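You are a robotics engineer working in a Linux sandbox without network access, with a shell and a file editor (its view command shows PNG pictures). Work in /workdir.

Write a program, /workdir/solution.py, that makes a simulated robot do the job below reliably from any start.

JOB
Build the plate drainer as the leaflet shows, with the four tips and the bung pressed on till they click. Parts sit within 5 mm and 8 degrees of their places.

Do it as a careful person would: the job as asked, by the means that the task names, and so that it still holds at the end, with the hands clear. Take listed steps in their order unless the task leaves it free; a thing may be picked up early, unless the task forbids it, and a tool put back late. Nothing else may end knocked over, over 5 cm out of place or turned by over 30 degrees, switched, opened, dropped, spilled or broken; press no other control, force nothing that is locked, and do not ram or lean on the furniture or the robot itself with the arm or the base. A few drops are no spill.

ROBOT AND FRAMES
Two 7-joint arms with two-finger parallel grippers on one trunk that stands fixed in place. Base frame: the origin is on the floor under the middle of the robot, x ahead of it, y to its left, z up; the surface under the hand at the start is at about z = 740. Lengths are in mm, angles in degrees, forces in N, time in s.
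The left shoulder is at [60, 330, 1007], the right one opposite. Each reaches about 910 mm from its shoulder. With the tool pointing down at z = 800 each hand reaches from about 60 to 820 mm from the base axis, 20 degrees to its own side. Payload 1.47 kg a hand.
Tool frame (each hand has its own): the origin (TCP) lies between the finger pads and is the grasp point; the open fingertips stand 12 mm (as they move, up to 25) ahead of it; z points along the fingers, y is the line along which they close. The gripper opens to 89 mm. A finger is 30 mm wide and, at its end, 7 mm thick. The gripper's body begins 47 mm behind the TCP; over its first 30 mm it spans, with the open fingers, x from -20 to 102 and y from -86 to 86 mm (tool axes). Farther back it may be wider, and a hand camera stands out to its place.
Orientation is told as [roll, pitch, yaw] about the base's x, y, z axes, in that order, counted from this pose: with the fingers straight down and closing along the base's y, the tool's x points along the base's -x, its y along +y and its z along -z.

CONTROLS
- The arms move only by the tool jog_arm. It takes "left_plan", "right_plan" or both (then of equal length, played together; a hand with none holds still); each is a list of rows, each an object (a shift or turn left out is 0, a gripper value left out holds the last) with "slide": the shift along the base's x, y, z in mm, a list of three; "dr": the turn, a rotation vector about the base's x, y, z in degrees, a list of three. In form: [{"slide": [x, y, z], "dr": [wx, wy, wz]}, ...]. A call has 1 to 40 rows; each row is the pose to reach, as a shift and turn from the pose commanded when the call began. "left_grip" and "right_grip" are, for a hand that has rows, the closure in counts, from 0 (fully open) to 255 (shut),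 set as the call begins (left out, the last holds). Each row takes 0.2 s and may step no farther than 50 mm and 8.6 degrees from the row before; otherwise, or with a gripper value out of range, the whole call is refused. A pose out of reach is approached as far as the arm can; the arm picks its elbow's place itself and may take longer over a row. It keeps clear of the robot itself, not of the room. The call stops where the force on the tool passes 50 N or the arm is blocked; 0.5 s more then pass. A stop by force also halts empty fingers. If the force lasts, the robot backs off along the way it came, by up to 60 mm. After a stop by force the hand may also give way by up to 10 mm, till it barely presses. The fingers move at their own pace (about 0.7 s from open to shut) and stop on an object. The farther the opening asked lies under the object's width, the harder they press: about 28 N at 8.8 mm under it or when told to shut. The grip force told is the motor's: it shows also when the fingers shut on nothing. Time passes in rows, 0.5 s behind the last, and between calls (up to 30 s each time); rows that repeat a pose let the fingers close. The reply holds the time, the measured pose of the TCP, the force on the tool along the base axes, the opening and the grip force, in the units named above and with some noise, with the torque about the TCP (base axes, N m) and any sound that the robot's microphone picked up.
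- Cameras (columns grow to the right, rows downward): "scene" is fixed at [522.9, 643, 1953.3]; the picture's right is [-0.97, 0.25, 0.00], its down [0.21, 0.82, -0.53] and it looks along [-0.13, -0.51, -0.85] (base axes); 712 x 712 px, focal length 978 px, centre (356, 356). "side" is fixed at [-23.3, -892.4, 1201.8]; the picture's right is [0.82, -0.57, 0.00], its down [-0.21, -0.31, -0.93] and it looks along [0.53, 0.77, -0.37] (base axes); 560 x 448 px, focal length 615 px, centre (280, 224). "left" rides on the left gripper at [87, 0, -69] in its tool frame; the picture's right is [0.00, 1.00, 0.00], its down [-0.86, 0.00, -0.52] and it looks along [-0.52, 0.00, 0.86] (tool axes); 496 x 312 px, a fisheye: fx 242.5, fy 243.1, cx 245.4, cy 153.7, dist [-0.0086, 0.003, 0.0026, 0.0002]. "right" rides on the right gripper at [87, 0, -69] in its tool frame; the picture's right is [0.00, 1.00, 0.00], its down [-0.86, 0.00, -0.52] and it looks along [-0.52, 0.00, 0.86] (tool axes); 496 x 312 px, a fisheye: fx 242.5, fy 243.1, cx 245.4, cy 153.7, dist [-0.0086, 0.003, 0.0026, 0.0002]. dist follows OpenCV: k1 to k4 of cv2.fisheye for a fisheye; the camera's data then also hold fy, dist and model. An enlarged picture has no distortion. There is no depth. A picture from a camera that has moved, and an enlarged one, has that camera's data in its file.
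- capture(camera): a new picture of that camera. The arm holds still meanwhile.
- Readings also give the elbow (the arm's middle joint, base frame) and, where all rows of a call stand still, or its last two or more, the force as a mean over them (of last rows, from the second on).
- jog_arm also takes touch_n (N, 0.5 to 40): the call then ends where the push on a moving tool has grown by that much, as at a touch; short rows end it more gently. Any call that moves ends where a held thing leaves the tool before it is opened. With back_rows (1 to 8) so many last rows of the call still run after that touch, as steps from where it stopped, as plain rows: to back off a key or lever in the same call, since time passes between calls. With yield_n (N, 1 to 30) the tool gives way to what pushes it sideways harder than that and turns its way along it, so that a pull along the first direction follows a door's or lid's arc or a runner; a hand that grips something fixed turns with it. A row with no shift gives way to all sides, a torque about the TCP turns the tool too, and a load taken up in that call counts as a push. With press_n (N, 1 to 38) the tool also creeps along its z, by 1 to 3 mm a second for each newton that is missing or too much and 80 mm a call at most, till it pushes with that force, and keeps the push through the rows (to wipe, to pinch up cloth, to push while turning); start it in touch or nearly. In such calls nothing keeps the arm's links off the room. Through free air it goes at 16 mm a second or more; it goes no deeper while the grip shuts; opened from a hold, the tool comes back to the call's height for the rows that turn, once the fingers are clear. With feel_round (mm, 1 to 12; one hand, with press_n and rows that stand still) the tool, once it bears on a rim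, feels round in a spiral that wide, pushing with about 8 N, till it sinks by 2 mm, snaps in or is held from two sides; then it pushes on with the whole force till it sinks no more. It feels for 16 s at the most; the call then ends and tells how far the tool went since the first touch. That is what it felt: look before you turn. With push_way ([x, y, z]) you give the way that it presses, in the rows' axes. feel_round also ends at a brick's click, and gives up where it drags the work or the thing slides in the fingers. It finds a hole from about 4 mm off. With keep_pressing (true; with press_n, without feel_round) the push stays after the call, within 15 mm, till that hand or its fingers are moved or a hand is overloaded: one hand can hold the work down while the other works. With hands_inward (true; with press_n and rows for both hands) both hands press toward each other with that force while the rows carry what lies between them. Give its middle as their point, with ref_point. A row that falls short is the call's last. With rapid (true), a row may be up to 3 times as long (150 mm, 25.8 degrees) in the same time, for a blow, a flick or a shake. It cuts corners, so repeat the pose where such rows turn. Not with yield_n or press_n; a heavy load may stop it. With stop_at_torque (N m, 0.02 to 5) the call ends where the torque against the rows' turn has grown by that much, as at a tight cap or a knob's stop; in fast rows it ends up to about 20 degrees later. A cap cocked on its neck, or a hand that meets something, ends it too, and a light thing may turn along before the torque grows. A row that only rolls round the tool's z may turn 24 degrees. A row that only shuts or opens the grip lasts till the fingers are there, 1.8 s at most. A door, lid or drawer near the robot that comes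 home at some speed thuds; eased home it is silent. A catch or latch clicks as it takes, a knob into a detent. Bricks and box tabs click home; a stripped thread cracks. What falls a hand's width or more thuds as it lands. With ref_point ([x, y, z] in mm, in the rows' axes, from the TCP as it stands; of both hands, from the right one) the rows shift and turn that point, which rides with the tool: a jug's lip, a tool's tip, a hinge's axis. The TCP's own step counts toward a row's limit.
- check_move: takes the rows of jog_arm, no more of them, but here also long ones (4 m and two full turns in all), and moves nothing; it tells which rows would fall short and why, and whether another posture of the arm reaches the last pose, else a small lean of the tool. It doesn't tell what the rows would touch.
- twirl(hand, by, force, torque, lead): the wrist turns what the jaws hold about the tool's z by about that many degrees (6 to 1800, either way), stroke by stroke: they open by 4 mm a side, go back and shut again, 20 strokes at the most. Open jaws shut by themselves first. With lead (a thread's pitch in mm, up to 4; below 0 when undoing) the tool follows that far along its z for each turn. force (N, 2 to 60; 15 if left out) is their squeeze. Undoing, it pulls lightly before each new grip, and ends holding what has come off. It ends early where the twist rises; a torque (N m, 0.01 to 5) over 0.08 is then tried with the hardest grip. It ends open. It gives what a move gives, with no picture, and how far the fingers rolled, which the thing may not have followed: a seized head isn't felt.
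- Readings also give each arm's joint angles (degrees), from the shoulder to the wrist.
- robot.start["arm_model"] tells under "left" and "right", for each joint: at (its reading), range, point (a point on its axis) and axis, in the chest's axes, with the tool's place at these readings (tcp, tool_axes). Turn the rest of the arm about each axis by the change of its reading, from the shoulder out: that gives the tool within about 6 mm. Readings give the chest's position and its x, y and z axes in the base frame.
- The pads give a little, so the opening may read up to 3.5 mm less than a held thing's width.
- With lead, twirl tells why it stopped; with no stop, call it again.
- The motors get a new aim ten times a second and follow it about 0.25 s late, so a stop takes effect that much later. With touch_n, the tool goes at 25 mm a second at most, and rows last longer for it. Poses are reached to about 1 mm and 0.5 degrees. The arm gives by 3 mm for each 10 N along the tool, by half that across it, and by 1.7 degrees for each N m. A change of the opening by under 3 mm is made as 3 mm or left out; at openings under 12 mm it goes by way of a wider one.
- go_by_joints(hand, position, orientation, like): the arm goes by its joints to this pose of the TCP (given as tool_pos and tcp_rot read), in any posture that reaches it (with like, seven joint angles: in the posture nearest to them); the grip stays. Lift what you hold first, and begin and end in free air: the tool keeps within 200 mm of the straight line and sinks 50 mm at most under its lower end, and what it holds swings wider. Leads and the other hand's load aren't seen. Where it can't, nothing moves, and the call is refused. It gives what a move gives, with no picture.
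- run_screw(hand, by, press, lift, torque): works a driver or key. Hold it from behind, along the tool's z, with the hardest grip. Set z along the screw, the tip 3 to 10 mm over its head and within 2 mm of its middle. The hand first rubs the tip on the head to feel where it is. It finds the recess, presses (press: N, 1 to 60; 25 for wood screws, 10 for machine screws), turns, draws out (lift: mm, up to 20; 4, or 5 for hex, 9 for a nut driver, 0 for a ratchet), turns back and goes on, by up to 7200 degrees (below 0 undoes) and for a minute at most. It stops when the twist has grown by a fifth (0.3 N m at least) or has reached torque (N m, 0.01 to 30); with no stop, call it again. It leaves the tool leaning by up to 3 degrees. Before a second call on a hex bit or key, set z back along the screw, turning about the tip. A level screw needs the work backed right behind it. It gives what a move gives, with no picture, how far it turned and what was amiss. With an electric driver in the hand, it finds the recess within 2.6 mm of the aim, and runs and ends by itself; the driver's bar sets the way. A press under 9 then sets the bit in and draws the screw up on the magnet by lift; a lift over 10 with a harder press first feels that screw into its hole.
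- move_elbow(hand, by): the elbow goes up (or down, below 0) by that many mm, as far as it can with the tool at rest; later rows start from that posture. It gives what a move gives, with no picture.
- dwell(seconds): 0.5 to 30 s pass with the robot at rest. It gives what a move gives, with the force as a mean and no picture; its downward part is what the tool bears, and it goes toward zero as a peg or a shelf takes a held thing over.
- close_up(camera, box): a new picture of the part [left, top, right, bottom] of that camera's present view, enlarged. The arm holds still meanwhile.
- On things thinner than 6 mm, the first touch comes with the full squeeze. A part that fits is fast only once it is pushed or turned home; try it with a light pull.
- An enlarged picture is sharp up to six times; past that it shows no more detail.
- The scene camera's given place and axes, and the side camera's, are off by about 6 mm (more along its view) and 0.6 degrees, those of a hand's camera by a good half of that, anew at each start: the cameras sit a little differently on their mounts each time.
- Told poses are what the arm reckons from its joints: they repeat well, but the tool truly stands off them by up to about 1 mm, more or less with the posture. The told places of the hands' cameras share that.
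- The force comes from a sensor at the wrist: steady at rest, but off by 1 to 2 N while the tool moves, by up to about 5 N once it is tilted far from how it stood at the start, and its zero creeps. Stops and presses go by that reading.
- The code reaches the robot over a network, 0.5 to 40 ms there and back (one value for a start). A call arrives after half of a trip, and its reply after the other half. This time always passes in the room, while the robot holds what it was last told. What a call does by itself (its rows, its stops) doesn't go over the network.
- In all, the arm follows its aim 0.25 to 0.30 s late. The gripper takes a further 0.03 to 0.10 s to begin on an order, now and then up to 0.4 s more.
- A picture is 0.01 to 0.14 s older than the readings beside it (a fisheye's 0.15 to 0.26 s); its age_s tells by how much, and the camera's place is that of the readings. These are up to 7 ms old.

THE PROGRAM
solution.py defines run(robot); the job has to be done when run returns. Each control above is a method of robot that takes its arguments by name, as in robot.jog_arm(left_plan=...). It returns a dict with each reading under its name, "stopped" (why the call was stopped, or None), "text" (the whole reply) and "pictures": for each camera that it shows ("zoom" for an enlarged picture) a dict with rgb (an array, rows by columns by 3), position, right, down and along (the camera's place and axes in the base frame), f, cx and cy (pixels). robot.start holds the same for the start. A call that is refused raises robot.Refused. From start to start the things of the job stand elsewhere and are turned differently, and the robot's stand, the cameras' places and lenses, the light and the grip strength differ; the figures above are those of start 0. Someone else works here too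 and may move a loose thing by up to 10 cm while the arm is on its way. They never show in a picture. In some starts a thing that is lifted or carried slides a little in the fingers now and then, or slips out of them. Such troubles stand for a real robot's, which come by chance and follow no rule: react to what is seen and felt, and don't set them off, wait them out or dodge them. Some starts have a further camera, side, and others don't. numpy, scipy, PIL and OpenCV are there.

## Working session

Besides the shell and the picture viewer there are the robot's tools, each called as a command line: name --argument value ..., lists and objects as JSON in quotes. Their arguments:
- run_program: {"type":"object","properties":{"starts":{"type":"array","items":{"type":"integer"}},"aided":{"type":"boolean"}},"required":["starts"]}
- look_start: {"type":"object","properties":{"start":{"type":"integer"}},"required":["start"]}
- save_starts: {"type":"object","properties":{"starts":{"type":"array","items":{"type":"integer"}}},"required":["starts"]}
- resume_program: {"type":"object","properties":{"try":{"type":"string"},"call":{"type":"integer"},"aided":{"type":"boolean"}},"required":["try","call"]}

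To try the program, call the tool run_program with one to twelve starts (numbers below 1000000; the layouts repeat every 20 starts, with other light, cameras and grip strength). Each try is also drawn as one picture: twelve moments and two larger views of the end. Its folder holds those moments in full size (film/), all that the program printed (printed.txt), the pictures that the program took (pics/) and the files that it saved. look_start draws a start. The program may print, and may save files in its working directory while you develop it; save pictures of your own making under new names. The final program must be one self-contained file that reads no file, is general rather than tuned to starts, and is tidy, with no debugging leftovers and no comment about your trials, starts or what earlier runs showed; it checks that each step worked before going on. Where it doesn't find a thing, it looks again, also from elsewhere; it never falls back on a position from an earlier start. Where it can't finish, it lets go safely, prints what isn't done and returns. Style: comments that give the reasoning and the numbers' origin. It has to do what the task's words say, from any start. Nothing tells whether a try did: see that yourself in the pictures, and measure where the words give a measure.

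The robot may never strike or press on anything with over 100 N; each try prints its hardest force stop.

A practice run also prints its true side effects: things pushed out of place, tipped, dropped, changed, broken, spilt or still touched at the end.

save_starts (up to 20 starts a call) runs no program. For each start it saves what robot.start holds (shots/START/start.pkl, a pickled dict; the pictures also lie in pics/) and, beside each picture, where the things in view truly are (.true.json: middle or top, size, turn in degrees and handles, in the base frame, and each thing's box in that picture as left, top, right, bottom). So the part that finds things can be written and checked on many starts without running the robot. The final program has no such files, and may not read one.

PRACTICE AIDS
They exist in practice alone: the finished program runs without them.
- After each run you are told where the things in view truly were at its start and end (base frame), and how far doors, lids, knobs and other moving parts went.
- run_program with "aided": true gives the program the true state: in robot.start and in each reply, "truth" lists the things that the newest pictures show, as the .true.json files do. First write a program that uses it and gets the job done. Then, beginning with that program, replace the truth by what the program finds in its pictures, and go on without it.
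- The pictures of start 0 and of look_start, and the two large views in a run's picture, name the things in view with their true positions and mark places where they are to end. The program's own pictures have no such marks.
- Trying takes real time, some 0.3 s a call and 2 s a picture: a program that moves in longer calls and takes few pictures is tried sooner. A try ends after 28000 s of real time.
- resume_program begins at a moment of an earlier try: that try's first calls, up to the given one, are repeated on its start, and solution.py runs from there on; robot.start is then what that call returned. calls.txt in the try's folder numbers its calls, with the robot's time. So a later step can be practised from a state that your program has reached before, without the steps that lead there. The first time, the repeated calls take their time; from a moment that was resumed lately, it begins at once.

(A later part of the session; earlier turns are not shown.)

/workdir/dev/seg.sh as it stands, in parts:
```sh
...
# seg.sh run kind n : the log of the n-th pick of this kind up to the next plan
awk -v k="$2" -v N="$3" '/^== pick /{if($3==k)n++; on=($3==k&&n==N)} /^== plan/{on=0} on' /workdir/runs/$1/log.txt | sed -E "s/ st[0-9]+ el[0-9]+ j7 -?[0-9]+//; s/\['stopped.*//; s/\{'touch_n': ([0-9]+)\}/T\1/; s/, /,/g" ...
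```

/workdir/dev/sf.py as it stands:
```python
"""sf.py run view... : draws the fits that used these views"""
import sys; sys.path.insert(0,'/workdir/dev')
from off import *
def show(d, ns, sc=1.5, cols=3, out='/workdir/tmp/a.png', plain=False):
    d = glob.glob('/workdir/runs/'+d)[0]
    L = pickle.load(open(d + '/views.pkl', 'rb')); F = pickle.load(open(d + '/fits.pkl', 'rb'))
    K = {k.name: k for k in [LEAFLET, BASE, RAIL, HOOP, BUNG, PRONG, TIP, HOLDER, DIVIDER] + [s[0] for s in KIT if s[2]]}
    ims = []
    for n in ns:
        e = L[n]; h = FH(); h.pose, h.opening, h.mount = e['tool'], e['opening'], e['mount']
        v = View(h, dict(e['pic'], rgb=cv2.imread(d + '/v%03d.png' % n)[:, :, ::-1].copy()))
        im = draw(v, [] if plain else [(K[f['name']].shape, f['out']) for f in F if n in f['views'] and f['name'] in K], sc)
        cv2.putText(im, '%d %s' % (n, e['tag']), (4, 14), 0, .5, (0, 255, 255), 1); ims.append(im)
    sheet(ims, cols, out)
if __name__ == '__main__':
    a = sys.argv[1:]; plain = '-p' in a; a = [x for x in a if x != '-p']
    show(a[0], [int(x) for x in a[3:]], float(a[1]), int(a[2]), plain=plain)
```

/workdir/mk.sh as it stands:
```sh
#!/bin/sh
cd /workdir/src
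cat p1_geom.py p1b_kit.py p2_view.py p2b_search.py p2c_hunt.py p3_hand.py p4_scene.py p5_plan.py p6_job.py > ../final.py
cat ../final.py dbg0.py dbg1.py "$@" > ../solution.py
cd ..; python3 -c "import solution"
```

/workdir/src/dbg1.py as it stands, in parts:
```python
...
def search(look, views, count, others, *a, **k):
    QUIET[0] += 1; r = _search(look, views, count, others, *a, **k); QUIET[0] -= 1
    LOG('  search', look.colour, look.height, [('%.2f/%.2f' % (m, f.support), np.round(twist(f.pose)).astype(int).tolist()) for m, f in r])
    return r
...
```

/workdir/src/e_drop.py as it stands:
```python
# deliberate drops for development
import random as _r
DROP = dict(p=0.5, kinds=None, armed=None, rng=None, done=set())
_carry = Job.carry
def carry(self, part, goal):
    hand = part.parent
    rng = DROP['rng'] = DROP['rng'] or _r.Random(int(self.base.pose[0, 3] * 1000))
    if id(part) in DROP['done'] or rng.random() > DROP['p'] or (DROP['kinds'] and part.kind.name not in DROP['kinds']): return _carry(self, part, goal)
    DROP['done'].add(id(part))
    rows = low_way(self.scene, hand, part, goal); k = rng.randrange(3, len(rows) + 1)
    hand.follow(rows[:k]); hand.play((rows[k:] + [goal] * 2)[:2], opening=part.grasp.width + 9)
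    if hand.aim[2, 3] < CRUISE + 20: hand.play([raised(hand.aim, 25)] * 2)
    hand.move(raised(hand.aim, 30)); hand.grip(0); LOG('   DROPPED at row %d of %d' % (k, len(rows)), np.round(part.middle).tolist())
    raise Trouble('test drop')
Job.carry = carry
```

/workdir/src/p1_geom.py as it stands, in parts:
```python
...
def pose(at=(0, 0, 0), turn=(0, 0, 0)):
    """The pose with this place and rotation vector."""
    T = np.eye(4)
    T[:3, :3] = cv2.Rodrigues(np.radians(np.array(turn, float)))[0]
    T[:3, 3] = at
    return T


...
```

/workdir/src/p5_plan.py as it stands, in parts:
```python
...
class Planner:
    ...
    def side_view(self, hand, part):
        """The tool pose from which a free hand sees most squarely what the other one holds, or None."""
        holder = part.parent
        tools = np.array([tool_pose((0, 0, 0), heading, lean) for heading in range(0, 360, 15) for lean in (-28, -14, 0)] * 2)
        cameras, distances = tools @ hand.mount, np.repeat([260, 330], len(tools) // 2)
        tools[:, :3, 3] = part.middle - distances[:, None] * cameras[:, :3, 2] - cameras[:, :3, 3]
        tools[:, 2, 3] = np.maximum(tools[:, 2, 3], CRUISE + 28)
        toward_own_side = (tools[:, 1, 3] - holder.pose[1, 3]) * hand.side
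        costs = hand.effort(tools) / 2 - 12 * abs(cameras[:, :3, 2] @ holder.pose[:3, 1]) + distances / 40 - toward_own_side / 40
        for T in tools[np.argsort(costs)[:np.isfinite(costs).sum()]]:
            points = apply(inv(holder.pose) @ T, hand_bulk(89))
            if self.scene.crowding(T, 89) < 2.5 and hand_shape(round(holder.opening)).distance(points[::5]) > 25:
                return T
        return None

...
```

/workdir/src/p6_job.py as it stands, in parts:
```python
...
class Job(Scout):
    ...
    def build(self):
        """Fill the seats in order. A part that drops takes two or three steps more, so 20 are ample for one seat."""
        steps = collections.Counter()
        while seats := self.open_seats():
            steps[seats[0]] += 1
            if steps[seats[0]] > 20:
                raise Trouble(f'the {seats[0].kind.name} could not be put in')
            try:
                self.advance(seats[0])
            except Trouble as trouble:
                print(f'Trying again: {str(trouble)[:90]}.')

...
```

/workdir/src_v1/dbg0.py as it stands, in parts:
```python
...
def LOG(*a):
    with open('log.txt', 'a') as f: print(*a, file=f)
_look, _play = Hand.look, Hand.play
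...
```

```bash
cd /workdir; python3 tmp/t2.py
```

```text
0.7405886428692181 143.52771916502456 [ 0.58  0.14 -0.8 ] 5.031747341156006
0.7571425497285108 144.25306750745364 [ 0.55  0.19 -0.81] 4.987855434417725
0.777538014507795 141.8568751394349 [ 0.6   0.15 -0.79] 4.8536248207092285
0.762457249931838 141.74260095455912 [ 0.6   0.15 -0.79] 4.849200010299683
0 rail r hd95 ([100.0, 56.0, 93.0], 'hd30 ln28 sq0.78 e0.9')
0 rail l hd-85 ([111.0, -31.0, 93.0], 'hd-15 ln28 sq0.81 e0.1')
0 hoop r hd5 ([1.0, 174.0, 82.0], 'hd90 ln28 sq0.86 e1.4')
0 hoop l hd5 ([29.0, -111.0, 46.0], 'hd-75 ln28 sq0.84 e0.5')
0 bung r hd95 ([-114.0, -5.0, 100.0], 'hd180 ln28 sq0.86 e1.9')
0 prong r hd35 ([-28.0, 111.0, 64.0], 'hd105 ln28 sq0.81 e2.3')
0 prong r hd20 ([1.0, 114.0, 64.0], 'hd90 ln28 sq0.81 e2.3')
0 tip l hd-40 ([-31.0, -111.0, 93.0], 'hd-105 ln28 sq0.78 e3.0')
0 tip l hd-55 ([-55.0, -104.0, 91.0], 'hd-120 ln28 sq0.78 e2.5')
0 holder r hd5 ([1.0, 114.0, 64.0], 'hd90 ln28 sq0.86 e3.2')
0 divider r hd95 ([-110.0, 31.0, 51.0], 'hd165 ln28 sq0.81 e4.7')
0 divider r hd95 ([-110.0, 31.0, 51.0], 'hd165 ln28 sq0.81 e3.4')
5 rail l hd-79 ([-114.0, -1.0, 93.0], 'hd180 ln28 sq0.84 e3.3')
5 rail l hd-79 ([-114.0, -1.0, 93.0], 'hd180 ln28 sq0.84 e2.9')
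5 hoop l hd11 ([31.0, -110.0, 47.0], 'hd-75 ln28 sq0.86 e1.1')
5 hoop l hd11 ([31.0, -110.0, 47.0], 'hd-75 ln28 sq0.86 e0.6')
5 bung r hd-4 ([6.0, 174.0, 123.0], 'hd90 ln28 sq0.86 e2.8')
5 prong l hd-19 ([-19.0, -114.0, 67.0], 'hd-105 ln28 sq0.86 e2.9')
5 prong r hd26 ([-26.0, 113.0, 65.0], 'hd105 ln28 sq0.84 e2.5')
5 tip l hd-19 ([-28.0, -111.0, 94.0], 'hd-105 ln28 sq0.86 e2.9')
5 tip l hd-34 ([-20.0, -116.0, 91.0], 'hd-105 ln28 sq0.81 e1.7')
5 holder r hd11 ([-1.0, 114.0, 65.0], 'hd90 ln28 sq0.84 e2.0')
5 divider r hd101 ([-114.0, -1.0, 51.0], 'hd180 ln28 sq0.84 e2.5')
5 divider r hd101 ([-114.0, -1.0, 51.0], 'hd180 ln28 sq0.84 e2.6')
11 rail r hd85 ([-115.0, -1.0, 93.0], 'hd180 ln28 sq0.86 e1.9')
11 rail l hd-95 ([80.0, -110.0, 93.0], 'hd-45 ln28 sq0.66 e1.4')
11 hoop r hd-5 ([29.0, 112.0, 46.0], 'hd75 ln28 sq0.85 e1.6')
11 hoop l hd-5 ([2.0, -115.0, 46.0], 'hd-90 ln28 sq0.86 e1.3')
11 bung l hd10 ([38.0, -109.0, 100.0], 'hd-75 ln28 sq0.86 e1.3')
11 prong r hd25 ([-1.0, 115.0, 64.0], 'hd90 ln28 sq0.78 e3.4')
11 prong r hd40 ([-31.0, 111.0, 64.0], 'hd105 ln28 sq0.78 e4.7')
11 tip l hd-50 ([-86.0, -152.0, 129.0], 'hd-120 ln28 sq0.81 e2.4')
11 tip l hd-35 ([-43.0, -169.0, 129.0], 'hd-105 ln28 sq0.81 e2.8')
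11 holder r hd-5 ([29.0, 112.0, 64.0], 'hd75 ln28 sq0.85 e0.8')
11 divider r hd85 ([-115.0, -1.0, 50.0], 'hd180 ln28 sq0.86 e3.2')
11 divider r hd85 ([-115.0, -1.0, 50.0], 'hd180 ln28 sq0.86 e3.0')
```

```bash
cd /workdir; sed -i 's/np.repeat(\[260, 330\]/np.repeat([310, 380]/' src/p5_plan.py; cat >> src/dbg1.py <<'EOF'
_print = print
def print(*a):
    LOG('PRINT', *a)
    if not str(a[0]).startswith('Trying'): _print(*a)
EOF
sed -i "s/with open('log.txt', 'a') as f: print(\*a, file=f)/with open('log.txt', 'a') as f: __import__('builtins').print(*a, file=f)/" src/dbg0.py
sed -i 's/{str(trouble)\[:90\]}/{trouble}/' src/p6_job.py
cat > src/e_slide.py <<'EOF'
# deliberate wrong beliefs about the held part, as after a slide
import random as _r2
_grab = Job.grab
SL = dict(rng=None, p=0.35)
def grab(self, hand, part, grasp):
    _grab(self, hand, part, grasp)
    rng = SL['rng'] = SL['rng'] or _r2.Random(int(self.base.pose[1, 3] * 1000))
    if rng.random() < SL['p']:
        x, z, a = rng.uniform(-3, 3), rng.uniform(-5, 0), rng.uniform(-6, 6)
        part.local = pose((x, 0, z + 17), (0, a, 0)) @ pose((0, 0, -17)) @ part.local; LOG('   SLID %.1f %.1f %.1f' % (x, z, a))
Job.grab = grab
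EOF
sed -i 's/DROP = dict(p=0.5/DROP = dict(p=0.3/' src/e_drop.py; ./mk.sh e_drop.py e_slide.py
cat > dev/sum.py <<'EOF'
import sys,glob,re
for d in sorted(glob.glob('/workdir/runs/%s*'%sys.argv[1]),key=lambda d:int(d.split('start')[1])):
    out='##'+d.split('_')[-1]; last=None; tr=0
    for l in open(d+'/log.txt'):
        w=l.split(); s=None
        if not w: continue
        if w[0]=='==' and w[1]=='plan': kind=w[2]
        elif w[0]=='plan': s=' |%s/%s%s%s'%(kind[:3],w[1][0],re.search(r'world lean (\d+)',l)[1],' HO' if 'HANDOVER' in l else ' SD' if 'SETDOWN' in l else '')
        elif w[0]=='LOWER': s=' %.0f'%float(w[4])
        elif w[0]=='SLID': s=' SLID'
        elif w[0]=='DROPPED': s=' DROP'
        elif w[0]=='FOUND': s=' F'+''.join(w[2:5]).replace('.0','')+'t'+w[6]+w[7][:2]
        elif w[0]=='==' and w[1] in('set_down','find_again'): s=' '+w[1]
        elif w[0]=='PRINT' and 'test drop' not in l: s=' !'+re.sub(r'Trying again: |the ','',l[6:].strip())[:60]+'!'
        elif w[0]=='Traceback': s=' CRASH'
        elif 'heard:' in l: s=' <%s>'%re.search(r'heard: ([a-z, ]*)',l)[1]
        if 'left the tool' in l: s=(s or '')+' SLIP'
        if s and not(s==last and s.startswith(' !')): out+=s
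        last=s or last
    print(out)
EOF
python3 dev/sum.py 018_start6
```

```text
##start6 |rai/l0 0 |rai/r0 -0 |hoo/l0 0 |hoo/l0 -0 |hoo/l0 -0 |hoo/l0 -0 |hoo/l0 0 |hoo/l0 -0 |bun/l15 8 <snap> |pro/r12 0 |pro/r0 0 |pro/r0 0 |pro/r0 0 |tip/l0 6 <snap> |tip/l0 7 <snap> |tip/r12 7 <snap> |tip/r24 9 6 <snap> |hol/r0 -0 |div/r0 1 |div/r0 1
```

run_program --starts '[7,8,9,10]'

```text
start 7: the program ran to its end; ended at 2230 s after 1252 calls; force stops 0; side effects: rack tip1 on the floor; picture: runs/019_start7/film.png
truly, at the start (base frame, mm): drip base middle [446.0, 122.0, 754.0], turned -94.0 degrees; hoop rail middle [288.0, 229.0, 751.0], turned -83.0 degrees; hoop rail middle [272.0, -11.0, 751.0], turned -99.0 degrees; plate hoop middle [389.0, 394.0, 798.0], turned 2.0 degrees; plate hoop middle [423.0, 395.0, 798.0], turned 2.0 degrees; plate hoop middle [457.0, 397.0, 798.0], turned 2.0 degrees; plate hoop middle [491.0, 398.0, 798.0], turned 2.0 degrees; plate hoop middle [525.0, 400.0, 798.0], turned 2.0 degrees; plate hoop middle [559.0, 401.0, 798.0], turned 2.0 degrees; glass prong middle [402.0, -96.0, 801.0], turned -92.0 degrees; glass prong middle [446.0, -97.0, 801.0], turned -92.0 degrees; glass prong middle [490.0, -99.0, 801.0], turned -92.0 degrees; glass prong middle [534.0, -101.0, 801.0], turned -92.0 degrees; cutlery holder middle [539.0, -193.0, 784.0], turned -113.0 degrees; cutlery divider middle [313.0, -193.0, 795.0], turned -71.0 degrees; cutlery divider middle [347.0, -182.0, 795.0], turned -71.0 degrees
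truly, at the end (base frame, mm): drip base middle [446.0, 122.0, 754.0], turned -94.0 degrees; hoop rail middle [367.0, 165.0, 758.0], turned -94.0 degrees; hoop rail middle [450.0, 160.0, 758.0], turned -94.0 degrees; plate hoop middle [414.0, 237.0, 801.0], turned 87.0 degrees; plate hoop middle [412.0, 209.0, 801.0], turned -94.0 degrees; plate hoop middle [410.0, 175.0, 801.0], turned 86.0 degrees; plate hoop middle [408.0, 147.0, 801.0], turned 86.0 degrees; plate hoop middle [405.0, 115.0, 801.0], turned -94.0 degrees; plate hoop middle [404.0, 88.0, 801.0], turned -94.0 degrees; glass prong middle [523.0, 249.0, 804.0], turned -64.0 degrees; glass prong middle [519.0, 185.0, 804.0], turned -64.0 degrees; glass prong middle [514.0, 121.0, 804.0], turned -108.0 degrees; glass prong middle [510.0, 58.0, 804.0], turned -79.0 degrees; cutlery holder middle [539.0, -193.0, 784.0], turned -113.0 degrees; cutlery divider middle [313.0, -193.0, 795.0], turned -71.0 degrees; cutlery divider middle [347.0, -182.0, 795.0], turned -71.0 degrees
Stopped: the tip could not be put in. Not put in: 1 x tip, 1 x holder, 2 x divider

start 8: the program ran to its end; ended at 913 s after 598 calls; force stops 0; side effects: rack prong0 is still touched; picture: runs/019_start8/film.png
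truly, at the start (base frame, mm): drip base middle [440.0, 105.0, 754.0], turned -92.0 degrees; hoop rail middle [241.0, 185.0, 751.0], turned -89.0 degrees; hoop rail middle [264.0, -53.0, 751.0], turned 98.0 degrees; plate hoop middle [332.0, 362.0, 798.0], turned -5.0 degrees; plate hoop middle [366.0, 359.0, 798.0], turned -5.0 degrees; plate hoop middle [400.0, 356.0, 798.0], turned -5.0 degrees; plate hoop middle [434.0, 353.0, 798.0], turned -5.0 degrees; plate hoop middle [467.0, 351.0, 798.0], turned -5.0 degrees; plate hoop middle [501.0, 348.0, 798.0], turned -5.0 degrees; glass prong middle [341.0, -100.0, 801.0], turned -95.0 degrees; glass prong middle [385.0, -104.0, 801.0], turned -95.0 degrees; glass prong middle [429.0, -107.0, 801.0], turned -95.0 degrees; glass prong middle [473.0, -111.0, 801.0], turned -95.0 degrees; cutlery holder middle [517.0, -188.0, 784.0], turned 85.0 degrees; cutlery divider middle [367.0, -209.0, 795.0], turned -77.0 degrees; cutlery divider middle [402.0, -200.0, 795.0], turned -77.0 degrees
truly, at the end (base frame, mm): drip base middle [440.0, 105.0, 754.0], turned -92.0 degrees; hoop rail middle [360.0, 145.0, 758.0], turned -92.0 degrees; hoop rail middle [444.0, 143.0, 758.0], turned 88.0 degrees; plate hoop middle [405.0, 219.0, 801.0], turned -92.0 degrees; plate hoop middle [404.0, 189.0, 801.0], turned -92.0 degrees; plate hoop middle [403.0, 159.0, 801.0], turned -92.0 degrees; plate hoop middle [401.0, 129.0, 801.0], turned -92.0 degrees; plate hoop middle [401.0, 99.0, 801.0], turned -92.0 degrees; plate hoop middle [399.0, 70.0, 801.0], turned 88.0 degrees; glass prong middle [329.0, -499.0, 980.0], turned 161.0 degrees; glass prong middle [508.0, 107.0, 804.0], turned -91.0 degrees; glass prong middle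 [511.0, 171.0, 804.0], turned -76.0 degrees; glass prong middle [513.0, 235.0, 804.0], turned 62.0 degrees; cutlery holder middle [517.0, -188.0, 784.0], turned 85.0 degrees; cutlery divider middle [367.0, -209.0, 795.0], turned -77.0 degrees; cutlery divider middle [402.0, -200.0, 795.0], turned -77.0 degrees
Stopped: the prong could not be put in. Not put in: 1 x prong, 4 x tip, 1 x holder, 2 x divider

start 9: the program ran to its end; ended at 878 s after 598 calls; force stops 0; side effects: none; picture: runs/019_start9/film.png
truly, at the start (base frame, mm): drip base middle [482.0, -49.0, 754.0], turned -87.0 degrees; hoop rail middle [320.0, 128.0, 751.0], turned -91.0 degrees; hoop rail middle [327.0, -134.0, 751.0], turned -84.0 degrees; plate hoop middle [435.0, 239.0, 798.0], turned 6.0 degrees; plate hoop middle [468.0, 243.0, 798.0], turned 6.0 degrees; plate hoop middle [502.0, 247.0, 798.0], turned 6.0 degrees; plate hoop middle [536.0, 251.0, 798.0], turned 6.0 degrees; plate hoop middle [570.0, 254.0, 798.0], turned 6.0 degrees; plate hoop middle [603.0, 258.0, 798.0], turned 6.0 degrees; glass prong middle [470.0, -265.0, 801.0], turned -87.0 degrees; glass prong middle [514.0, -262.0, 801.0], turned -87.0 degrees; glass prong middle [558.0, -259.0, 801.0], turned -87.0 degrees; glass prong middle [602.0, -257.0, 801.0], turned -87.0 degrees; cutlery holder middle [739.0, -304.0, 784.0], turned -50.0 degrees; cutlery divider middle [433.0, -344.0, 795.0], turned -77.0 degrees; cutlery divider middle [468.0, -335.0, 795.0], turned -77.0 degrees
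truly, at the end (base frame, mm): drip base middle [482.0, -49.0, 754.0], turned -87.0 degrees; hoop rail middle [399.0, -16.0, 758.0], turned -87.0 degrees; hoop rail middle [483.0, -11.0, 758.0], turned -87.0 degrees; plate hoop middle [445.0, -88.0, 801.0], turned -87.0 degrees; plate hoop middle [444.0, -58.0, 801.0], turned 93.0 degrees; plate hoop middle [442.0, -26.0, 801.0], turned 93.0 degrees; plate hoop middle [440.0, 2.0, 801.0], turned 93.0 degrees; plate hoop middle [439.0, 33.0, 801.0], turned 93.0 degrees; plate hoop middle [436.0, 62.0, 801.0], turned 93.0 degrees; glass prong middle [553.0, -105.0, 804.0], turned -72.0 degrees; glass prong middle [550.0, -41.0, 804.0], turned -57.0 degrees; glass prong middle [546.0, 23.0, 804.0], turned -56.0 degrees; glass prong middle [543.0, 87.0, 804.0], turned -42.0 degrees; cutlery holder middle [454.0, -167.0, 791.0], turned -87.0 degrees; cutlery divider middle [469.0, -167.0, 802.0], turned 93.0 degrees; cutlery divider middle [439.0, -168.0, 802.0], turned 93.0 degrees
The plate drainer is built.

start 10: the program ran to its end; ended at 7265 s after 4069 calls; force stops 0; side effects: none; picture: runs/019_start10/film.png
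truly, at the start (base frame, mm): drip base middle [571.0, -8.0, 754.0], turned -91.0 degrees; hoop rail middle [373.0, 190.0, 751.0], turned 84.0 degrees; hoop rail middle [395.0, -162.0, 751.0], turned -96.0 degrees; plate hoop middle [464.0, 257.0, 798.0], turned 0.0 degrees; plate hoop middle [498.0, 256.0, 798.0], turned 0.0 degrees; plate hoop middle [532.0, 256.0, 798.0], turned 0.0 degrees; plate hoop middle [566.0, 256.0, 798.0], turned 0.0 degrees; plate hoop middle [600.0, 256.0, 798.0], turned 0.0 degrees; plate hoop middle [634.0, 256.0, 798.0], turned 0.0 degrees; glass prong middle [490.0, -206.0, 801.0], turned -94.0 degrees; glass prong middle [534.0, -210.0, 801.0], turned -94.0 degrees; glass prong middle [578.0, -213.0, 801.0], turned -94.0 degrees; glass prong middle [622.0, -216.0, 801.0], turned -94.0 degrees; cutlery holder middle [739.0, -280.0, 784.0], turned -92.0 degrees; cutlery divider middle [458.0, -296.0, 795.0], turned -99.0 degrees; cutlery divider middle [494.0, -302.0, 795.0], turned -99.0 degrees
truly, at the end (base frame, mm): drip base middle [571.0, -8.0, 754.0], turned -91.0 degrees; hoop rail middle [489.0, 31.0, 758.0], turned 89.0 degrees; hoop rail middle [573.0, 30.0, 758.0], turned -91.0 degrees; plate hoop middle [530.0, -45.0, 801.0], turned 89.0 degrees; plate hoop middle [530.0, -15.0, 801.0], turned 89.0 degrees; plate hoop middle [531.0, 15.0, 801.0], turned 89.0 degrees; plate hoop middle [531.0, 44.0, 801.0], turned 89.0 degrees; plate hoop middle [600.0, 256.0, 798.0], turned 0.0 degrees; plate hoop middle [634.0, 256.0, 798.0], turned 0.0 degrees; glass prong middle [490.0, -206.0, 801.0], turned -94.0 degrees; glass prong middle [534.0, -210.0, 801.0], turned -94.0 degrees; glass prong middle [578.0, -213.0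, 801.0], turned -94.0 degrees; glass prong middle [622.0, -216.0, 801.0], turned -94.0 degrees; cutlery holder middle [739.0, -280.0, 784.0], turned -92.0 degrees; cutlery divider middle [458.0, -296.0, 795.0], turned -99.0 degrees; cutlery divider middle [494.0, -302.0, 795.0], turned -99.0 degrees
Stopped: the hoop could not be put in. Not put in: 3 x hoop, 1 x bung, 4 x prong, 4 x tip, 1 x holder, 2 x divider
```

```bash
cd /workdir; python3 dev/sum.py 019 | cut -c1-2200
```

```text
##start7 |rai/l0 SLID SLIP SLIP !left hand did not arrive (stopped in row 5 (left hand): held! SLIP F[180,393,750]t84fa |rai/l28 HO !fingers did not shut on rail.! F[188,392,760]t100fa |rai/l30 HO !fingers did not shut on rail.! F[187,394,753]t100fa |rai/l30 HO !rail is not where it was.! F[250,-7,751]t90fa |rai/r0 HO SLIP !jog_arm was refused: row 1 steps farther than a row can; not! F[232,-5,751]t0st |rai/r0 SLID 16 0 |rai/r0 -0 |hoo/l0 -1 |hoo/l0 SLID DROP F[418,177,770]t90fa |hoo/r16 HO SLID 2 |hoo/l0 DROP F[469,162,764]t88fa |hoo/r13 HO -3 |hoo/l0 SLID DROP F[545,105,758]t94fa |hoo/r20 HO -2 |hoo/l0 15 -2 |hoo/l0 SLID DROP F[511,274,756]t87fa |hoo/l3 HO !left arm cannot take hoop in that way.! |hoo/l3 HO !left arm cannot take hoop in that way.! |hoo/l15 HO !left arm cannot take hoop in that way.! |hoo/l15 HO !left arm cannot take hoop in that way.! |hoo/r18 HO SLIP SLIP !right hand did not arrive (stopped in row 11 (right hand): h! SLIP F[537,225,759]t83fa |hoo/r31 HO SLID 20 -1 |bun/l0 DROP F[338,-69,751]t1st |bun/l1 !bung is not where it was.! F[294,-33,751]t0st |bun/l0 SLID 8 <snap> |pro/l0 0 |pro/l0 SLID 22 22 1 |pro/l0 SLID 25 25 25 25 25 25 19 19 -1 |pro/r0 -0 |tip/r24 8 <snap> |tip/l15 8 <snap> |tip/r32 SLID DROP F[350,297,751]t1st |tip/l15 SLID DROP F[418,355,776]t1fa |tip/l1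 SLID 7 <snap> |tip/r1 SLIP SLIP !right hand did not arrive (stopped in row 17 (right hand): h! SLIP <thud, thud> F[401,-94,754]t150fa !no hand can get at tip.! !Stopped: tip could not be put in. Not put in: 1 x tip, 1 x h!
##start8 |rai/l0 SLID 1 |rai/r0 16 0 |hoo/l0 SLID DROP F[426,186,761]t90fa |hoo/l2 HO -0 |hoo/l0 SLID DROP F[521,232,758]t89fa |hoo/l0 HO !left arm cannot take hoop in that way.! |hoo/l0 HO -1 |hoo/l0 SLID DROP F[434,352,797]t0fa |hoo/l0 SLID 22 21 21 -2 |hoo/l0 -0 |hoo/l0 SLID -3 |hoo/l0 SLID -3 |bun/l15 SLID 8 <snap> |pro/l0 SLID DROP F[565,180,746]t91fa |pro/l0 SD SLID set_down F[287,18,745]t90fa |pro/r0 HO SLID SLID 23 23 23 1 |pro/l0 -0 |pro/l0 SLID 0 |pro/l0 DROP F[467,-3,762]t102fa |pro/l0 HO SLID !left hand did not arrive (out of reach).! set_down !left hand did not arrive (out of reach).! set_down !left hand did not arrive (out of reach).! set_down !left hand did not arrive (out of reach).! set_down !left hand did not arrive (out of reach).! set_down !left hand did not arrive (out of reach).! set_down !left hand did not arrive (out of reach).! set_down !left hand did not arrive (out of reach).! set_down !left hand did not arrive (out of reach).! set_down !left hand did not arrive (out of reach).! set_down !left hand did not arrive (out of reach).! set_down !left hand did not arrive (out of reach).! set_down !left hand did not arrive (out of reach).! set_down !left hand did not arrive (out of reach).! set_down !left hand did not arrive (out of reach).! set_down !left hand did not arrive (out of reach).! set_down !left hand did not arrive (out of reach).! set_down !left hand did not arrive (out of reach).! !Stopped: prong could not be put in. Not put in: 1 x prong, 4! set_down
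##start9 |rai/l0 SLID 1 |rai/r0 SLID 17 0 |hoo/l0 SLID DROP F[408,77,760]t90fa |hoo/l15 HO -2 |hoo/l0 -1 |hoo/l0 -1 |hoo/l0 SLID 25 25 25 24 24 24 -2 |hoo/l0 1 |hoo/l0 0 |bun/l15 8 <snap> |pro/r0 SLID 5 5 5 F[543,87,803]t0se |pro/r0 -0 |pro/r0 0 |pro/r0 -0 |tip/r0 8 <snap> |tip/r12 8 <snap> |tip/r12 8 <snap> |tip/l12 7 <snap> |hol/r15 SLID 2 |div/r0 SLID 84 80 80 80 0 |div/r0 SLID 87 88 88 88 87 87 1 !The plate drainer is built.!
##start10 |rai/l0 DROP F[555,14,764]t3fa |rai/l3 17 -0 |rai/r0 -0 |hoo/l0 -0 |hoo/l0 SLID 26 25 25 2 |hoo/l0 -1 |hoo/l0 SLID 6 6 6 !hoop was not found again.! F[250,189,837]t90fa |hoo/l79 !hoop is not where it was.! !hoop was not found again.! F[708,574,784]t90fa |hoo/l17 HO !fingers met something on their way to hoop.! F[720,588,807]t88fa |hoo/l21 HO !fingers met something on their way to hoop.! F[178,-321,834]t170fa |hoo/l45 HO !fingers did not shut on hoop.! F[729,538,781]t90fa |hoo/l22 HO !hoop is not where it was.! !hoop was not found again.! F[750,578,838]t96fa |hoo/l19 HO !fingers did not shut on hoop.! !hoop was not found again.! !Stopped: hoop could not be put in. Not put in: 3 x hoop, 1 x!
```

```bash
cd /workdir; sed -n '/^== pick rail/,/^== plan hoop/p' runs/019_start7/log.txt | grep -E "==|FOUND|guesses|fallen|plan|TROUBLE|left the tool|fit rail|look v.*pick|heard" | sed -E "s/ st[0-9]+ el[0-9]+ j7 -?[0-9]+//; s/, /,/g" | cut -c1-170 | head -75
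```

```text
== pick rail t=87
   look v022 left pick rail
     fit rail [22] sup 0.99 n 219 [-0.2,-0.0,0.4,-0.0,0.0,-0.0]
   look v023 left pick rail
     fit rail [23] sup 0.99 n 207 [0.4,0.0,0.4,-0.0,0.0,0.1]
== insert rail t=126
   l t128.2 n20 [272.3,-10.8,819.0] hd-98 ln0 miss [177.3,167.3,-19.5,0.1,4.7,4.7] F [-0.4,0.0,0.0] op 0.0  ['stopped in row 5 (left hand): the held thing left the tool; 
!! TROUBLE in insert the left hand did not arrive (stopped in row 5 (left hand): the held thing left the tool; the commanded pose is now the measured one)
PRINT Trying again: the left hand did not arrive (stopped in row 5 (left hand): the held thing left the tool; the commanded pose is now the measured one).
== locate rail t=128
   guesses [('0.46',[176,54,751]),('0.42',[175,79,752]),('0.41',[176,43,753]),('0.40',[174,-90,750]),('0.39',[175,14,751]),('0.39',[175,186,750])]
     fallen rail [24,25,26,27] sup 0.45 n 1138 [176.7,54.4,749.0] tilt 75
     fallen rail [24,25,26,27] sup 0.44 n 959 [174.4,77.5,751.3] tilt 86
     fallen rail [24,25,26,27] sup 0.45 n 1136 [176.7,42.8,749.0] tilt 105
     fallen rail [24,25,26,27] sup 0.48 n 1015 [175.0,-89.6,751.4] tilt 86
     fallen rail [24,25,26,27] sup 0.45 n 1124 [176.8,14.1,749.0] tilt 75
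     fallen rail [24,25,26,27] sup 0.44 n 1031 [174.2,184.7,751.3] tilt 86
     fallen rail [28,29,30] sup 0.38 n 846 [173.0,53.9,745.8] tilt 63
     fallen rail [31,32,33] sup 0.33 n 835 [179.4,-89.7,748.4] tilt 96
   guesses [('0.40',[190,-239,753]),('0.39',[191,-200,754]),('0.39',[192,-229,755]),('0.38',[259,-7,796]),('0.38',[192,-174,756]),('0.38',[247,-8,772])]
     fallen rail [34,35,36,37] sup 0.52 n 690 [191.5,-238.6,752.6] tilt 136
     fallen rail [34,35,36,37] sup 0.49 n 811 [190.7,-200.3,752.0] tilt 44
     fallen rail [34,35,36,37] sup 0.53 n 747 [188.1,-230.0,749.4] tilt 136
     fallen rail [34,35,36,37] sup 0.33 n 1062 [259.0,-7.1,794.5] tilt 119
     fallen rail [34,35,36,37] sup 0.50 n 894 [189.9,-171.5,751.1] tilt 44
     fallen rail [34,35,36,37] sup 0.57 n 1077 [247.4,-6.6,768.9] tilt 104
     fallen rail [38,39,40] sup 0.42 n 860 [246.2,-5.8,768.6] tilt 123
     fallen rail [41] sup 0.22 n 282 [188.7,-238.5,754.3] tilt 124
   guesses [('0.48',[550,-317,799]),('0.48',[504,-317,799]),('0.48',[561,-319,797]),('0.48',[525,-317,797]),('0.48',[518,-324,792]),('0.47',[540,-327,789])]
     fallen rail [42,43,44,45] sup 0.39 n 344 [550.5,-313.2,800.0] tilt 40
     fallen rail [42,43,44,45] sup 0.46 n 510 [503.9,-314.8,798.7] tilt 41
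     fallen rail [42,43,44,45] sup 0.37 n 340 [561.6,-317.8,795.9] tilt 40
     fallen rail [42,43,44,45] sup 0.41 n 448 [525.2,-315.4,798.0] tilt 140
     fallen rail [42,43,44,45] sup 0.43 n 491 [518.4,-317.7,796.0] tilt 40
     fallen rail [42,43,44,45] sup 0.40 n 456 [540.2,-327.2,787.9] tilt 40
     fallen rail [46,47,48] sup 0.30 n 747 [503.0,-312.4,802.6] tilt 122
     fallen rail [49,50,51] sup 0.20 n 682 [518.5,-319.7,790.8] tilt 51
   guesses [('0.42',[258,-18,799]),('0.40',[259,21,801]),('0.40',[261,-35,803]),('0.38',[262,3,803]),('0.37',[266,-24,808]),('0.36',[259,46,798])]
     fallen rail [52,53,54,55] sup 0.33 n 555 [258.6,-17.7,797.2] tilt 120
     fallen rail [52,53,54,55] sup 0.33 n 676 [258.7,20.1,796.8] tilt 119
     fallen rail [52,53,54,55] sup 0.52 n 502 [258.4,-35.0,800.0] tilt 131
     fallen rail [52,53,54,55] sup 0.36 n 429 [262.5,3.6,803.7] tilt 51
     fallen rail [52,53,54,55] sup 0.44 n 495 [267.3,-24.2,810.0] tilt 131
     fallen rail [52,53,54,55] sup 0.29 n 537 [256.7,45.6,797.3] tilt 50
     fallen rail [56,57,58] sup 0.15 n 854 [255.9,-34.4,799.8] tilt 138
     fallen rail [59,60,61] sup 0.17 n 824 [264.9,-23.8,812.5] tilt 128
   guesses [('0.31',[341,206,756]),('0.30',[355,199,767]),('0.30',[352,255,763]),('0.30',[340,192,755]),('0.30',[338,218,753]),('0.30',[339,152,753])]
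     fallen rail [62,63,64,65] sup 0.39 n 494 [335.9,205.1,757.2] tilt 118
     fallen rail [62,63,64,65] sup 0.32 n 512 [355.7,197.6,766.1] tilt 142
     fallen rail [62,63,64,65] sup 0.36 n 693 [353.0,255.8,763.0] tilt 141
     fallen rail [62,63,64,65] sup 0.41 n 485 [334.9,192.8,758.0] tilt 59
     fallen rail [62,63,64,65] sup 0.32 n 430 [335.5,217.3,751.6] tilt 63
     fallen rail [62,63,64,65] sup 0.44 n 459 [330.1,151.9,754.6] tilt 121
     fallen rail [66,67,68] sup 0.34 n 836 [326.9,152.2,753.4] tilt 124
     fallen rail [69,70,71] sup 0.23 n 870 [333.9,193.8,758.4] tilt 141
   guesses [('0.33',[322,-270,761]),('0.32',[361,15,822]),('0.32',[334,-270,764]),('0.32',[305,-269,764]),('0.32',[427,-335,751]),('0.32',[334,19,829])]
     fallen rail [72,73,74,75] sup 0.44 n 765 [322.9,-266.7,752.8] tilt 124
     fallen rail [72,73,74,75] sup 0.36 n 394 [359.4,13.7,824.3] tilt 144
     fallen rail [72,73,74,75] sup 0.36 n 824 [333.9,-268.9,764.5] tilt 126
     fallen rail [72,73,74,75] sup 0.30 n 710 [304.6,-264.3,762.1] tilt 106
     fallen rail [72,73,74,75] sup 0.48 n 921 [428.1,-334.4,750.4] tilt 99
     fallen rail [72,73,74,75] sup 0.49 n 377 [332.7,19.8,826.9] tilt 150
     fallen rail [76,77,78] sup 0.18 n 771 [330.8,20.4,828.5] tilt 151
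     fallen rail [79,80,81] sup 0.30 n 777 [428.4,-332.8,752.6] tilt 168
   guesses [('0.32',[335,13,804]),('0.31',[342,-6,804]),('0.31',[354,19,810]),('0.31',[348,45,807]),('0.31',[353,-1,810]),('0.31',[327,-8,804])]
     fallen rail [82,83,84,85] sup 0.35 n 487 [335.6,11.2,806.7] tilt 25
     fallen rail [82,83,84,85] sup 0.50 n 357 [340.3,-8.4,808.4] tilt 144
     fallen rail [82,83,84,85] sup 0.49 n 366 [354.3,18.9,815.6] tilt 36
     fallen rail [82,83,84,85] sup 0.42 n 607 [346.5,45.3,806.0] tilt 151
     fallen rail [82,83,84,85] sup 0.52 n 323 [351.0,-0.3,815.2] tilt 144
     fallen rail [82,83,84,85] sup 0.47 n 423 [329.6,-8.6,804.3] tilt 149
     fallen rail [86,87,88] sup 0.14 n 784 [354.2,0.0,815.6] tilt 126
     fallen rail [89,90,91] sup 0.18 n 815 [343.3,-9.2,807.6] tilt 156
   guesses [('0.44',[478,-326,777]),('0.43',[460,-325,776]),('0.41',[502,-325,777]),('0.41',[446,-324,775]),('0.41',[431,-326,777]),('0.40',[458,-337,790])]
     fallen rail [92,93,94,95] sup 0.43 n 416 [478.4,-323.5,772.7] tilt 49
```

```bash
cd /workdir; sed -n '/^== pick rail t=87/,/^== locate rail t=128/p' runs/019_start7/log.txt | sed -E "s/ st[0-9]+ el[0-9]+ j7 -?[0-9]+//; s/, /,/g" | cut -c1-150 | head -14; python3 dev/sf.py 019_start7 1.0 3 23 24 25 26 27 28 -p
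```

```text
== pick rail t=87
   l t118.8 n4 [452.0,98.0,908.8] hd-94 ln0 miss [-0.2,-0.2,0.2,0.0,-0.0,-0.0] F [-0.2,0.1,-0.2] op 37.1  
   l t120.5 n6 [272.6,-10.9,908.9] hd-99 ln0 miss [-0.5,0.2,0.1,-0.2,-0.3,0.1] F [-0.3,-0.1,-0.3] op 33.8  
   look v022 left pick rail
     fit rail [22] sup 0.99 n 219 [-0.2,-0.0,0.4,-0.0,0.0,-0.0]
   l t122.2 n5 [272.8,-11.5,816.7] hd-98 ln0 miss [-0.1,-0.1,0.1,-0.1,-0.1,-0.0] F [0.2,0.2,0.3] op 33.8  
   look v023 left pick rail
     fit rail [23] sup 0.99 n 207 [0.4,0.0,0.4,-0.0,0.0,0.1]
   l t123.5 n3 [272.8,-12.1,796.8] hd-98 ln0 miss [0.9,-0.2,0.1,-0.1,0.2,-0.1] F [-0.2,-0.2,0.1] op 33.8  
   l t125.2 n6 [273.0,-10.9,779.2] hd-98 ln0 miss [-0.3,-0.2,-0.2,-0.1,0.2,-0.1] F [0.1,0.1,0.2] op 33.8 {'touch_n': 4} 
   l t126.4 n2 [272.9,-10.9,779.2] hd-98 ln0 miss [-0.2,0.0,-0.1,-0.1,0.1,-0.0] F [0.2,-0.4,0.4] op 22.0  
   SLID -1.6 -4.0 4.7
== insert rail t=126
   l t128.2 n20 [272.3,-10.8,819.0] hd-98 ln0 miss [177.3,167.3,-19.5,0.1,4.7,4.7] F [-0.4,0.0,0.0] op 0.0  ['stopped in row 5 (left hand): the held t
```

View /workdir/tmp/a.png

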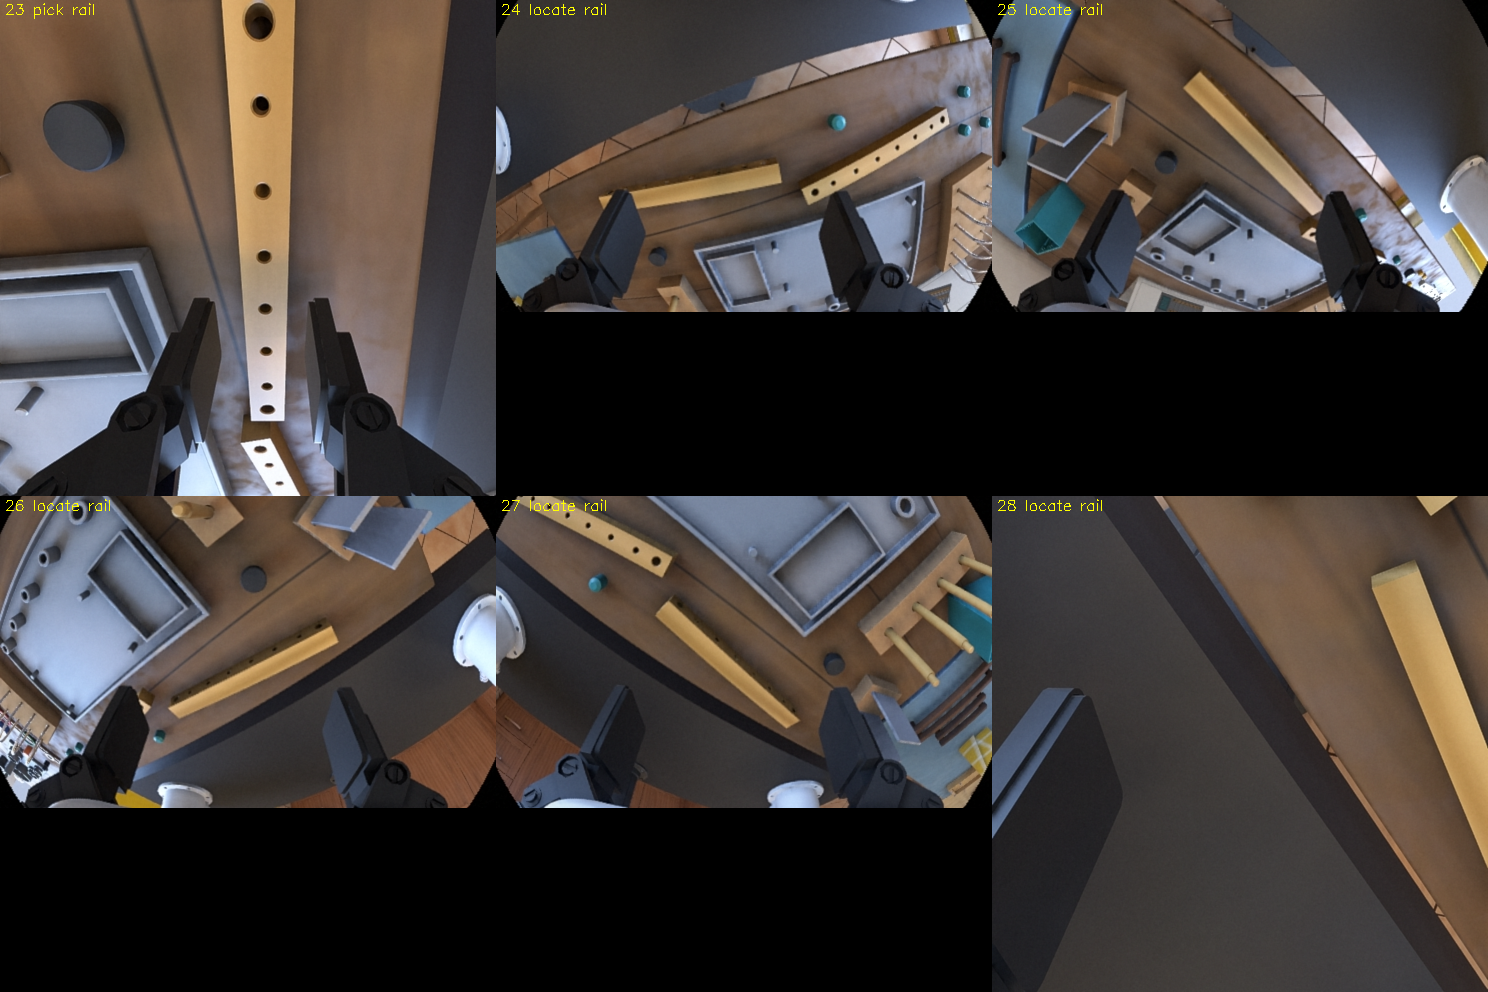

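```bash
cd /workdir; F() { sed -E "s/ st[0-9]+ el[0-9]+ j7 -?[0-9]+//; s/, /,/g; s/miss \[[^]]*\] //; s/the commanded pose is now the measured one//" | cut -c1-190; }; grep -B7 -A1 "^   [lr] t.*left the tool" runs/019_start7/log.txt | grep -vE "look v|fit |TROUBLE|^--" | F | tail -26; echo; grep -B12 -A6 -m1 "TROUBLE in hand_over the left hand did not" runs/019_start8/log.txt | cut -c1-200
```

```text
   l t123.5 n3 [272.8,-12.1,796.8] hd-98 ln0 F [-0.2,-0.2,0.1] op 33.8  
   l t125.2 n6 [273.0,-10.9,779.2] hd-98 ln0 F [0.1,0.1,0.2] op 33.8 {'touch_n': 4} 
   l t126.4 n2 [272.9,-10.9,779.2] hd-98 ln0 F [0.2,-0.4,0.4] op 22.0  
   SLID -1.6 -4.0 4.7
== insert rail t=126
   l t128.2 n20 [272.3,-10.8,819.0] hd-98 ln0 F [-0.4,0.0,0.0] op 0.0  ['stopped in row 5 (left hand): the held thing left the tool; the commanded pose is now the ']
   r t821.7 n5 [259.4,62.1,818.7] hd82 ln1 F [-0.5,0.3,-0.2] op 33.1  
   r t823.0 n3 [258.5,62.2,799.4] hd82 ln1 F [-0.7,0.2,-0.4] op 33.1  
   r t825.5 n10 [259.1,62.4,764.9] hd82 ln1 F [-0.6,0.4,0.0] op 33.1 {'touch_n': 3} 
   r t826.7 n2 [259.0,62.5,765.3] hd82 ln1 F [-1.8,-0.2,1.6] op 22.0  
== hand_over rail t=827
   r t829.4 n21 [304.7,86.9,799.2] hd79 ln2 F [-1.0,0.2,-0.3] op 0.0  ['stopped in row 7 (right hand): the held thing left the tool; the commanded pose is now the']
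   r t1495.7 n5 [504.0,208.9,818.9] hd30 ln18 F [-0.2,-0.1,-0.1] op 15.8  
   r t1497.0 n3 [504.5,208.5,798.8] hd30 ln18 F [-0.3,-0.3,-0.2] op 15.8  
   r t1499.0 n7 [500.0,214.1,776.6] hd30 ln18 F [0.0,-0.1,-0.2] op 15.8 {'touch_n': 3} 
   r t1500.1 n2 [500.1,214.6,776.7] hd30 ln18 F [-0.3,0.0,-0.2] op 4.7  
== hand_over hoop t=1500
   r t1503.7 n21 [549.3,108.0,821.8] hd45 ln17 F [-0.1,-0.4,-0.2] op 0.0  ['stopped in row 11 (right hand): the held thing left the tool; the commanded pose is now th']
   r t2078.5 n5 [349.4,297.7,814.4] hd120 ln0 F [-1.5,0.0,-0.3] op 28.8  
   r t2079.8 n3 [349.7,297.2,794.1] hd120 ln0 F [-1.5,0.0,-0.2] op 28.8  
   r t2081.8 n7 [350.1,297.7,774.4] hd120 ln0 F [-1.4,-0.2,0.0] op 28.8 {'touch_n': 4} 
   r t2083.2 n2 [349.8,297.8,774.6] hd120 ln0 F [-2.3,0.0,0.2] op 16.6  
== insert tip t=2083
   r t2087.8 n21 [290.1,106.8,814.6] hd119 ln0 F [-1.6,-0.2,-0.1] op 0.0  ['stopped in row 17 (right hand): the held thing left the tool; the commanded pose is now th']

   r t868.4 n2 [515.4, -175.7, 989.5] hd-20 ln52 miss [-0.1, 0.5, -0.4, 0.0, 0.1, 0.3] F [2.6, 1.6, -3.1] op 23.7 st490 el1268 j7 1  
   look v174 left hand_over prong
   look v175 right hand_over prong
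     fit prong [174, 175] sup 0.86 n 193 [-0.1, -0.1, -0.4, 0.0, -0.0, 0.0]
   r t869.6 n2 [513.0, -169.1, 984.8] hd-20 ln51 miss [0.1, -0.2, -0.1, -0.0, 0.1, 0.2] F [2.6, 1.0, -3.2] op 23.7 st485 el1269 j7 1  
   r t872.2 n10 [498.9, -139.2, 957.7] hd-20 ln52 miss [0.4, 0.4, 0.1, 0.5, -0.0, -0.1] F [2.8, 1.2, -3.4] op 23.7 st462 el1272 j7 0 {'touch_n': 4} 
   r t873.4 n2 [498.8, -139.1, 957.7] hd-20 ln52 miss [0.1, 0.2, 0.2, 0.1, -0.1, -0.1] F [2.3, 1.3, -2.9] op 9.6 st463 el1272 j7 0  
   SLID -0.3 -2.5 0.8
   l t874.6 n2 [462.1, -60.0, 911.0] hd-65 ln51 miss [-0.5, -0.8, -0.6, -0.1, -0.1, 0.1] F [1.1, 2.8, 0.5] op 20.4 st332 el1236 j7 94  
   l t877.0 n9 [422.3, 23.9, 986.7] hd-65 ln51 miss [0.1, 0.4, -0.1, 0.1, 0.1, 0.2] F [1.1, 2.7, 0.6] op 20.4 st267 el1280 j7 100  
   l t879.0 n15 [378.9, 252.3, 1006.9] hd-20 ln27 miss [-81.5, 239.0, 23.1, -12.2, 25.0, 49.2] F [0.5, 1.6, 0.3] op 20.4 st238 el1298 j7 168  ['left hand out of reach, approached as far as the arm can
   l t880.0 n9 [372.2, 296.3, 1010.8] hd-12 ln23 miss [-65.3, 197.5, 19.2, -10.1, 20.8, 41.4] F [0.4, 0.9, 0.2] op 20.4 st253 el1299 j7 169  ['left hand out of reach, approached as far as the arm can:
!! TROUBLE in hand_over the left hand did not arrive (out of reach)
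PRINT Trying again: the left hand did not arrive (out of reach).
== set_down prong t=880
   l t880.8 n7 [369.7, 309.2, 1012.2] hd-9 ln21 miss [-61.0, 185.1, 17.8, -9.3, 19.3, 38.6] F [0.5, 1.1, 0.1] op 20.4 st259 el1299 j7 170  ['left hand out of reach, approached as far as the arm can: r
   l t881.6 n7 [366.4, 329.5, 1013.5] hd-5 ln19 miss [-53.7, 165.9, 16.5, -9.6, 17.2, 34.7] F [0.1, 0.9, 0.1] op 20.4 st266 el1300 j7 169  ['left hand out of reach, approached as far as the arm can: r
!! TROUBLE in set_down the left hand did not arrive (out of reach)
PRINT Trying again: the left hand did not arrive (out of reach).
```

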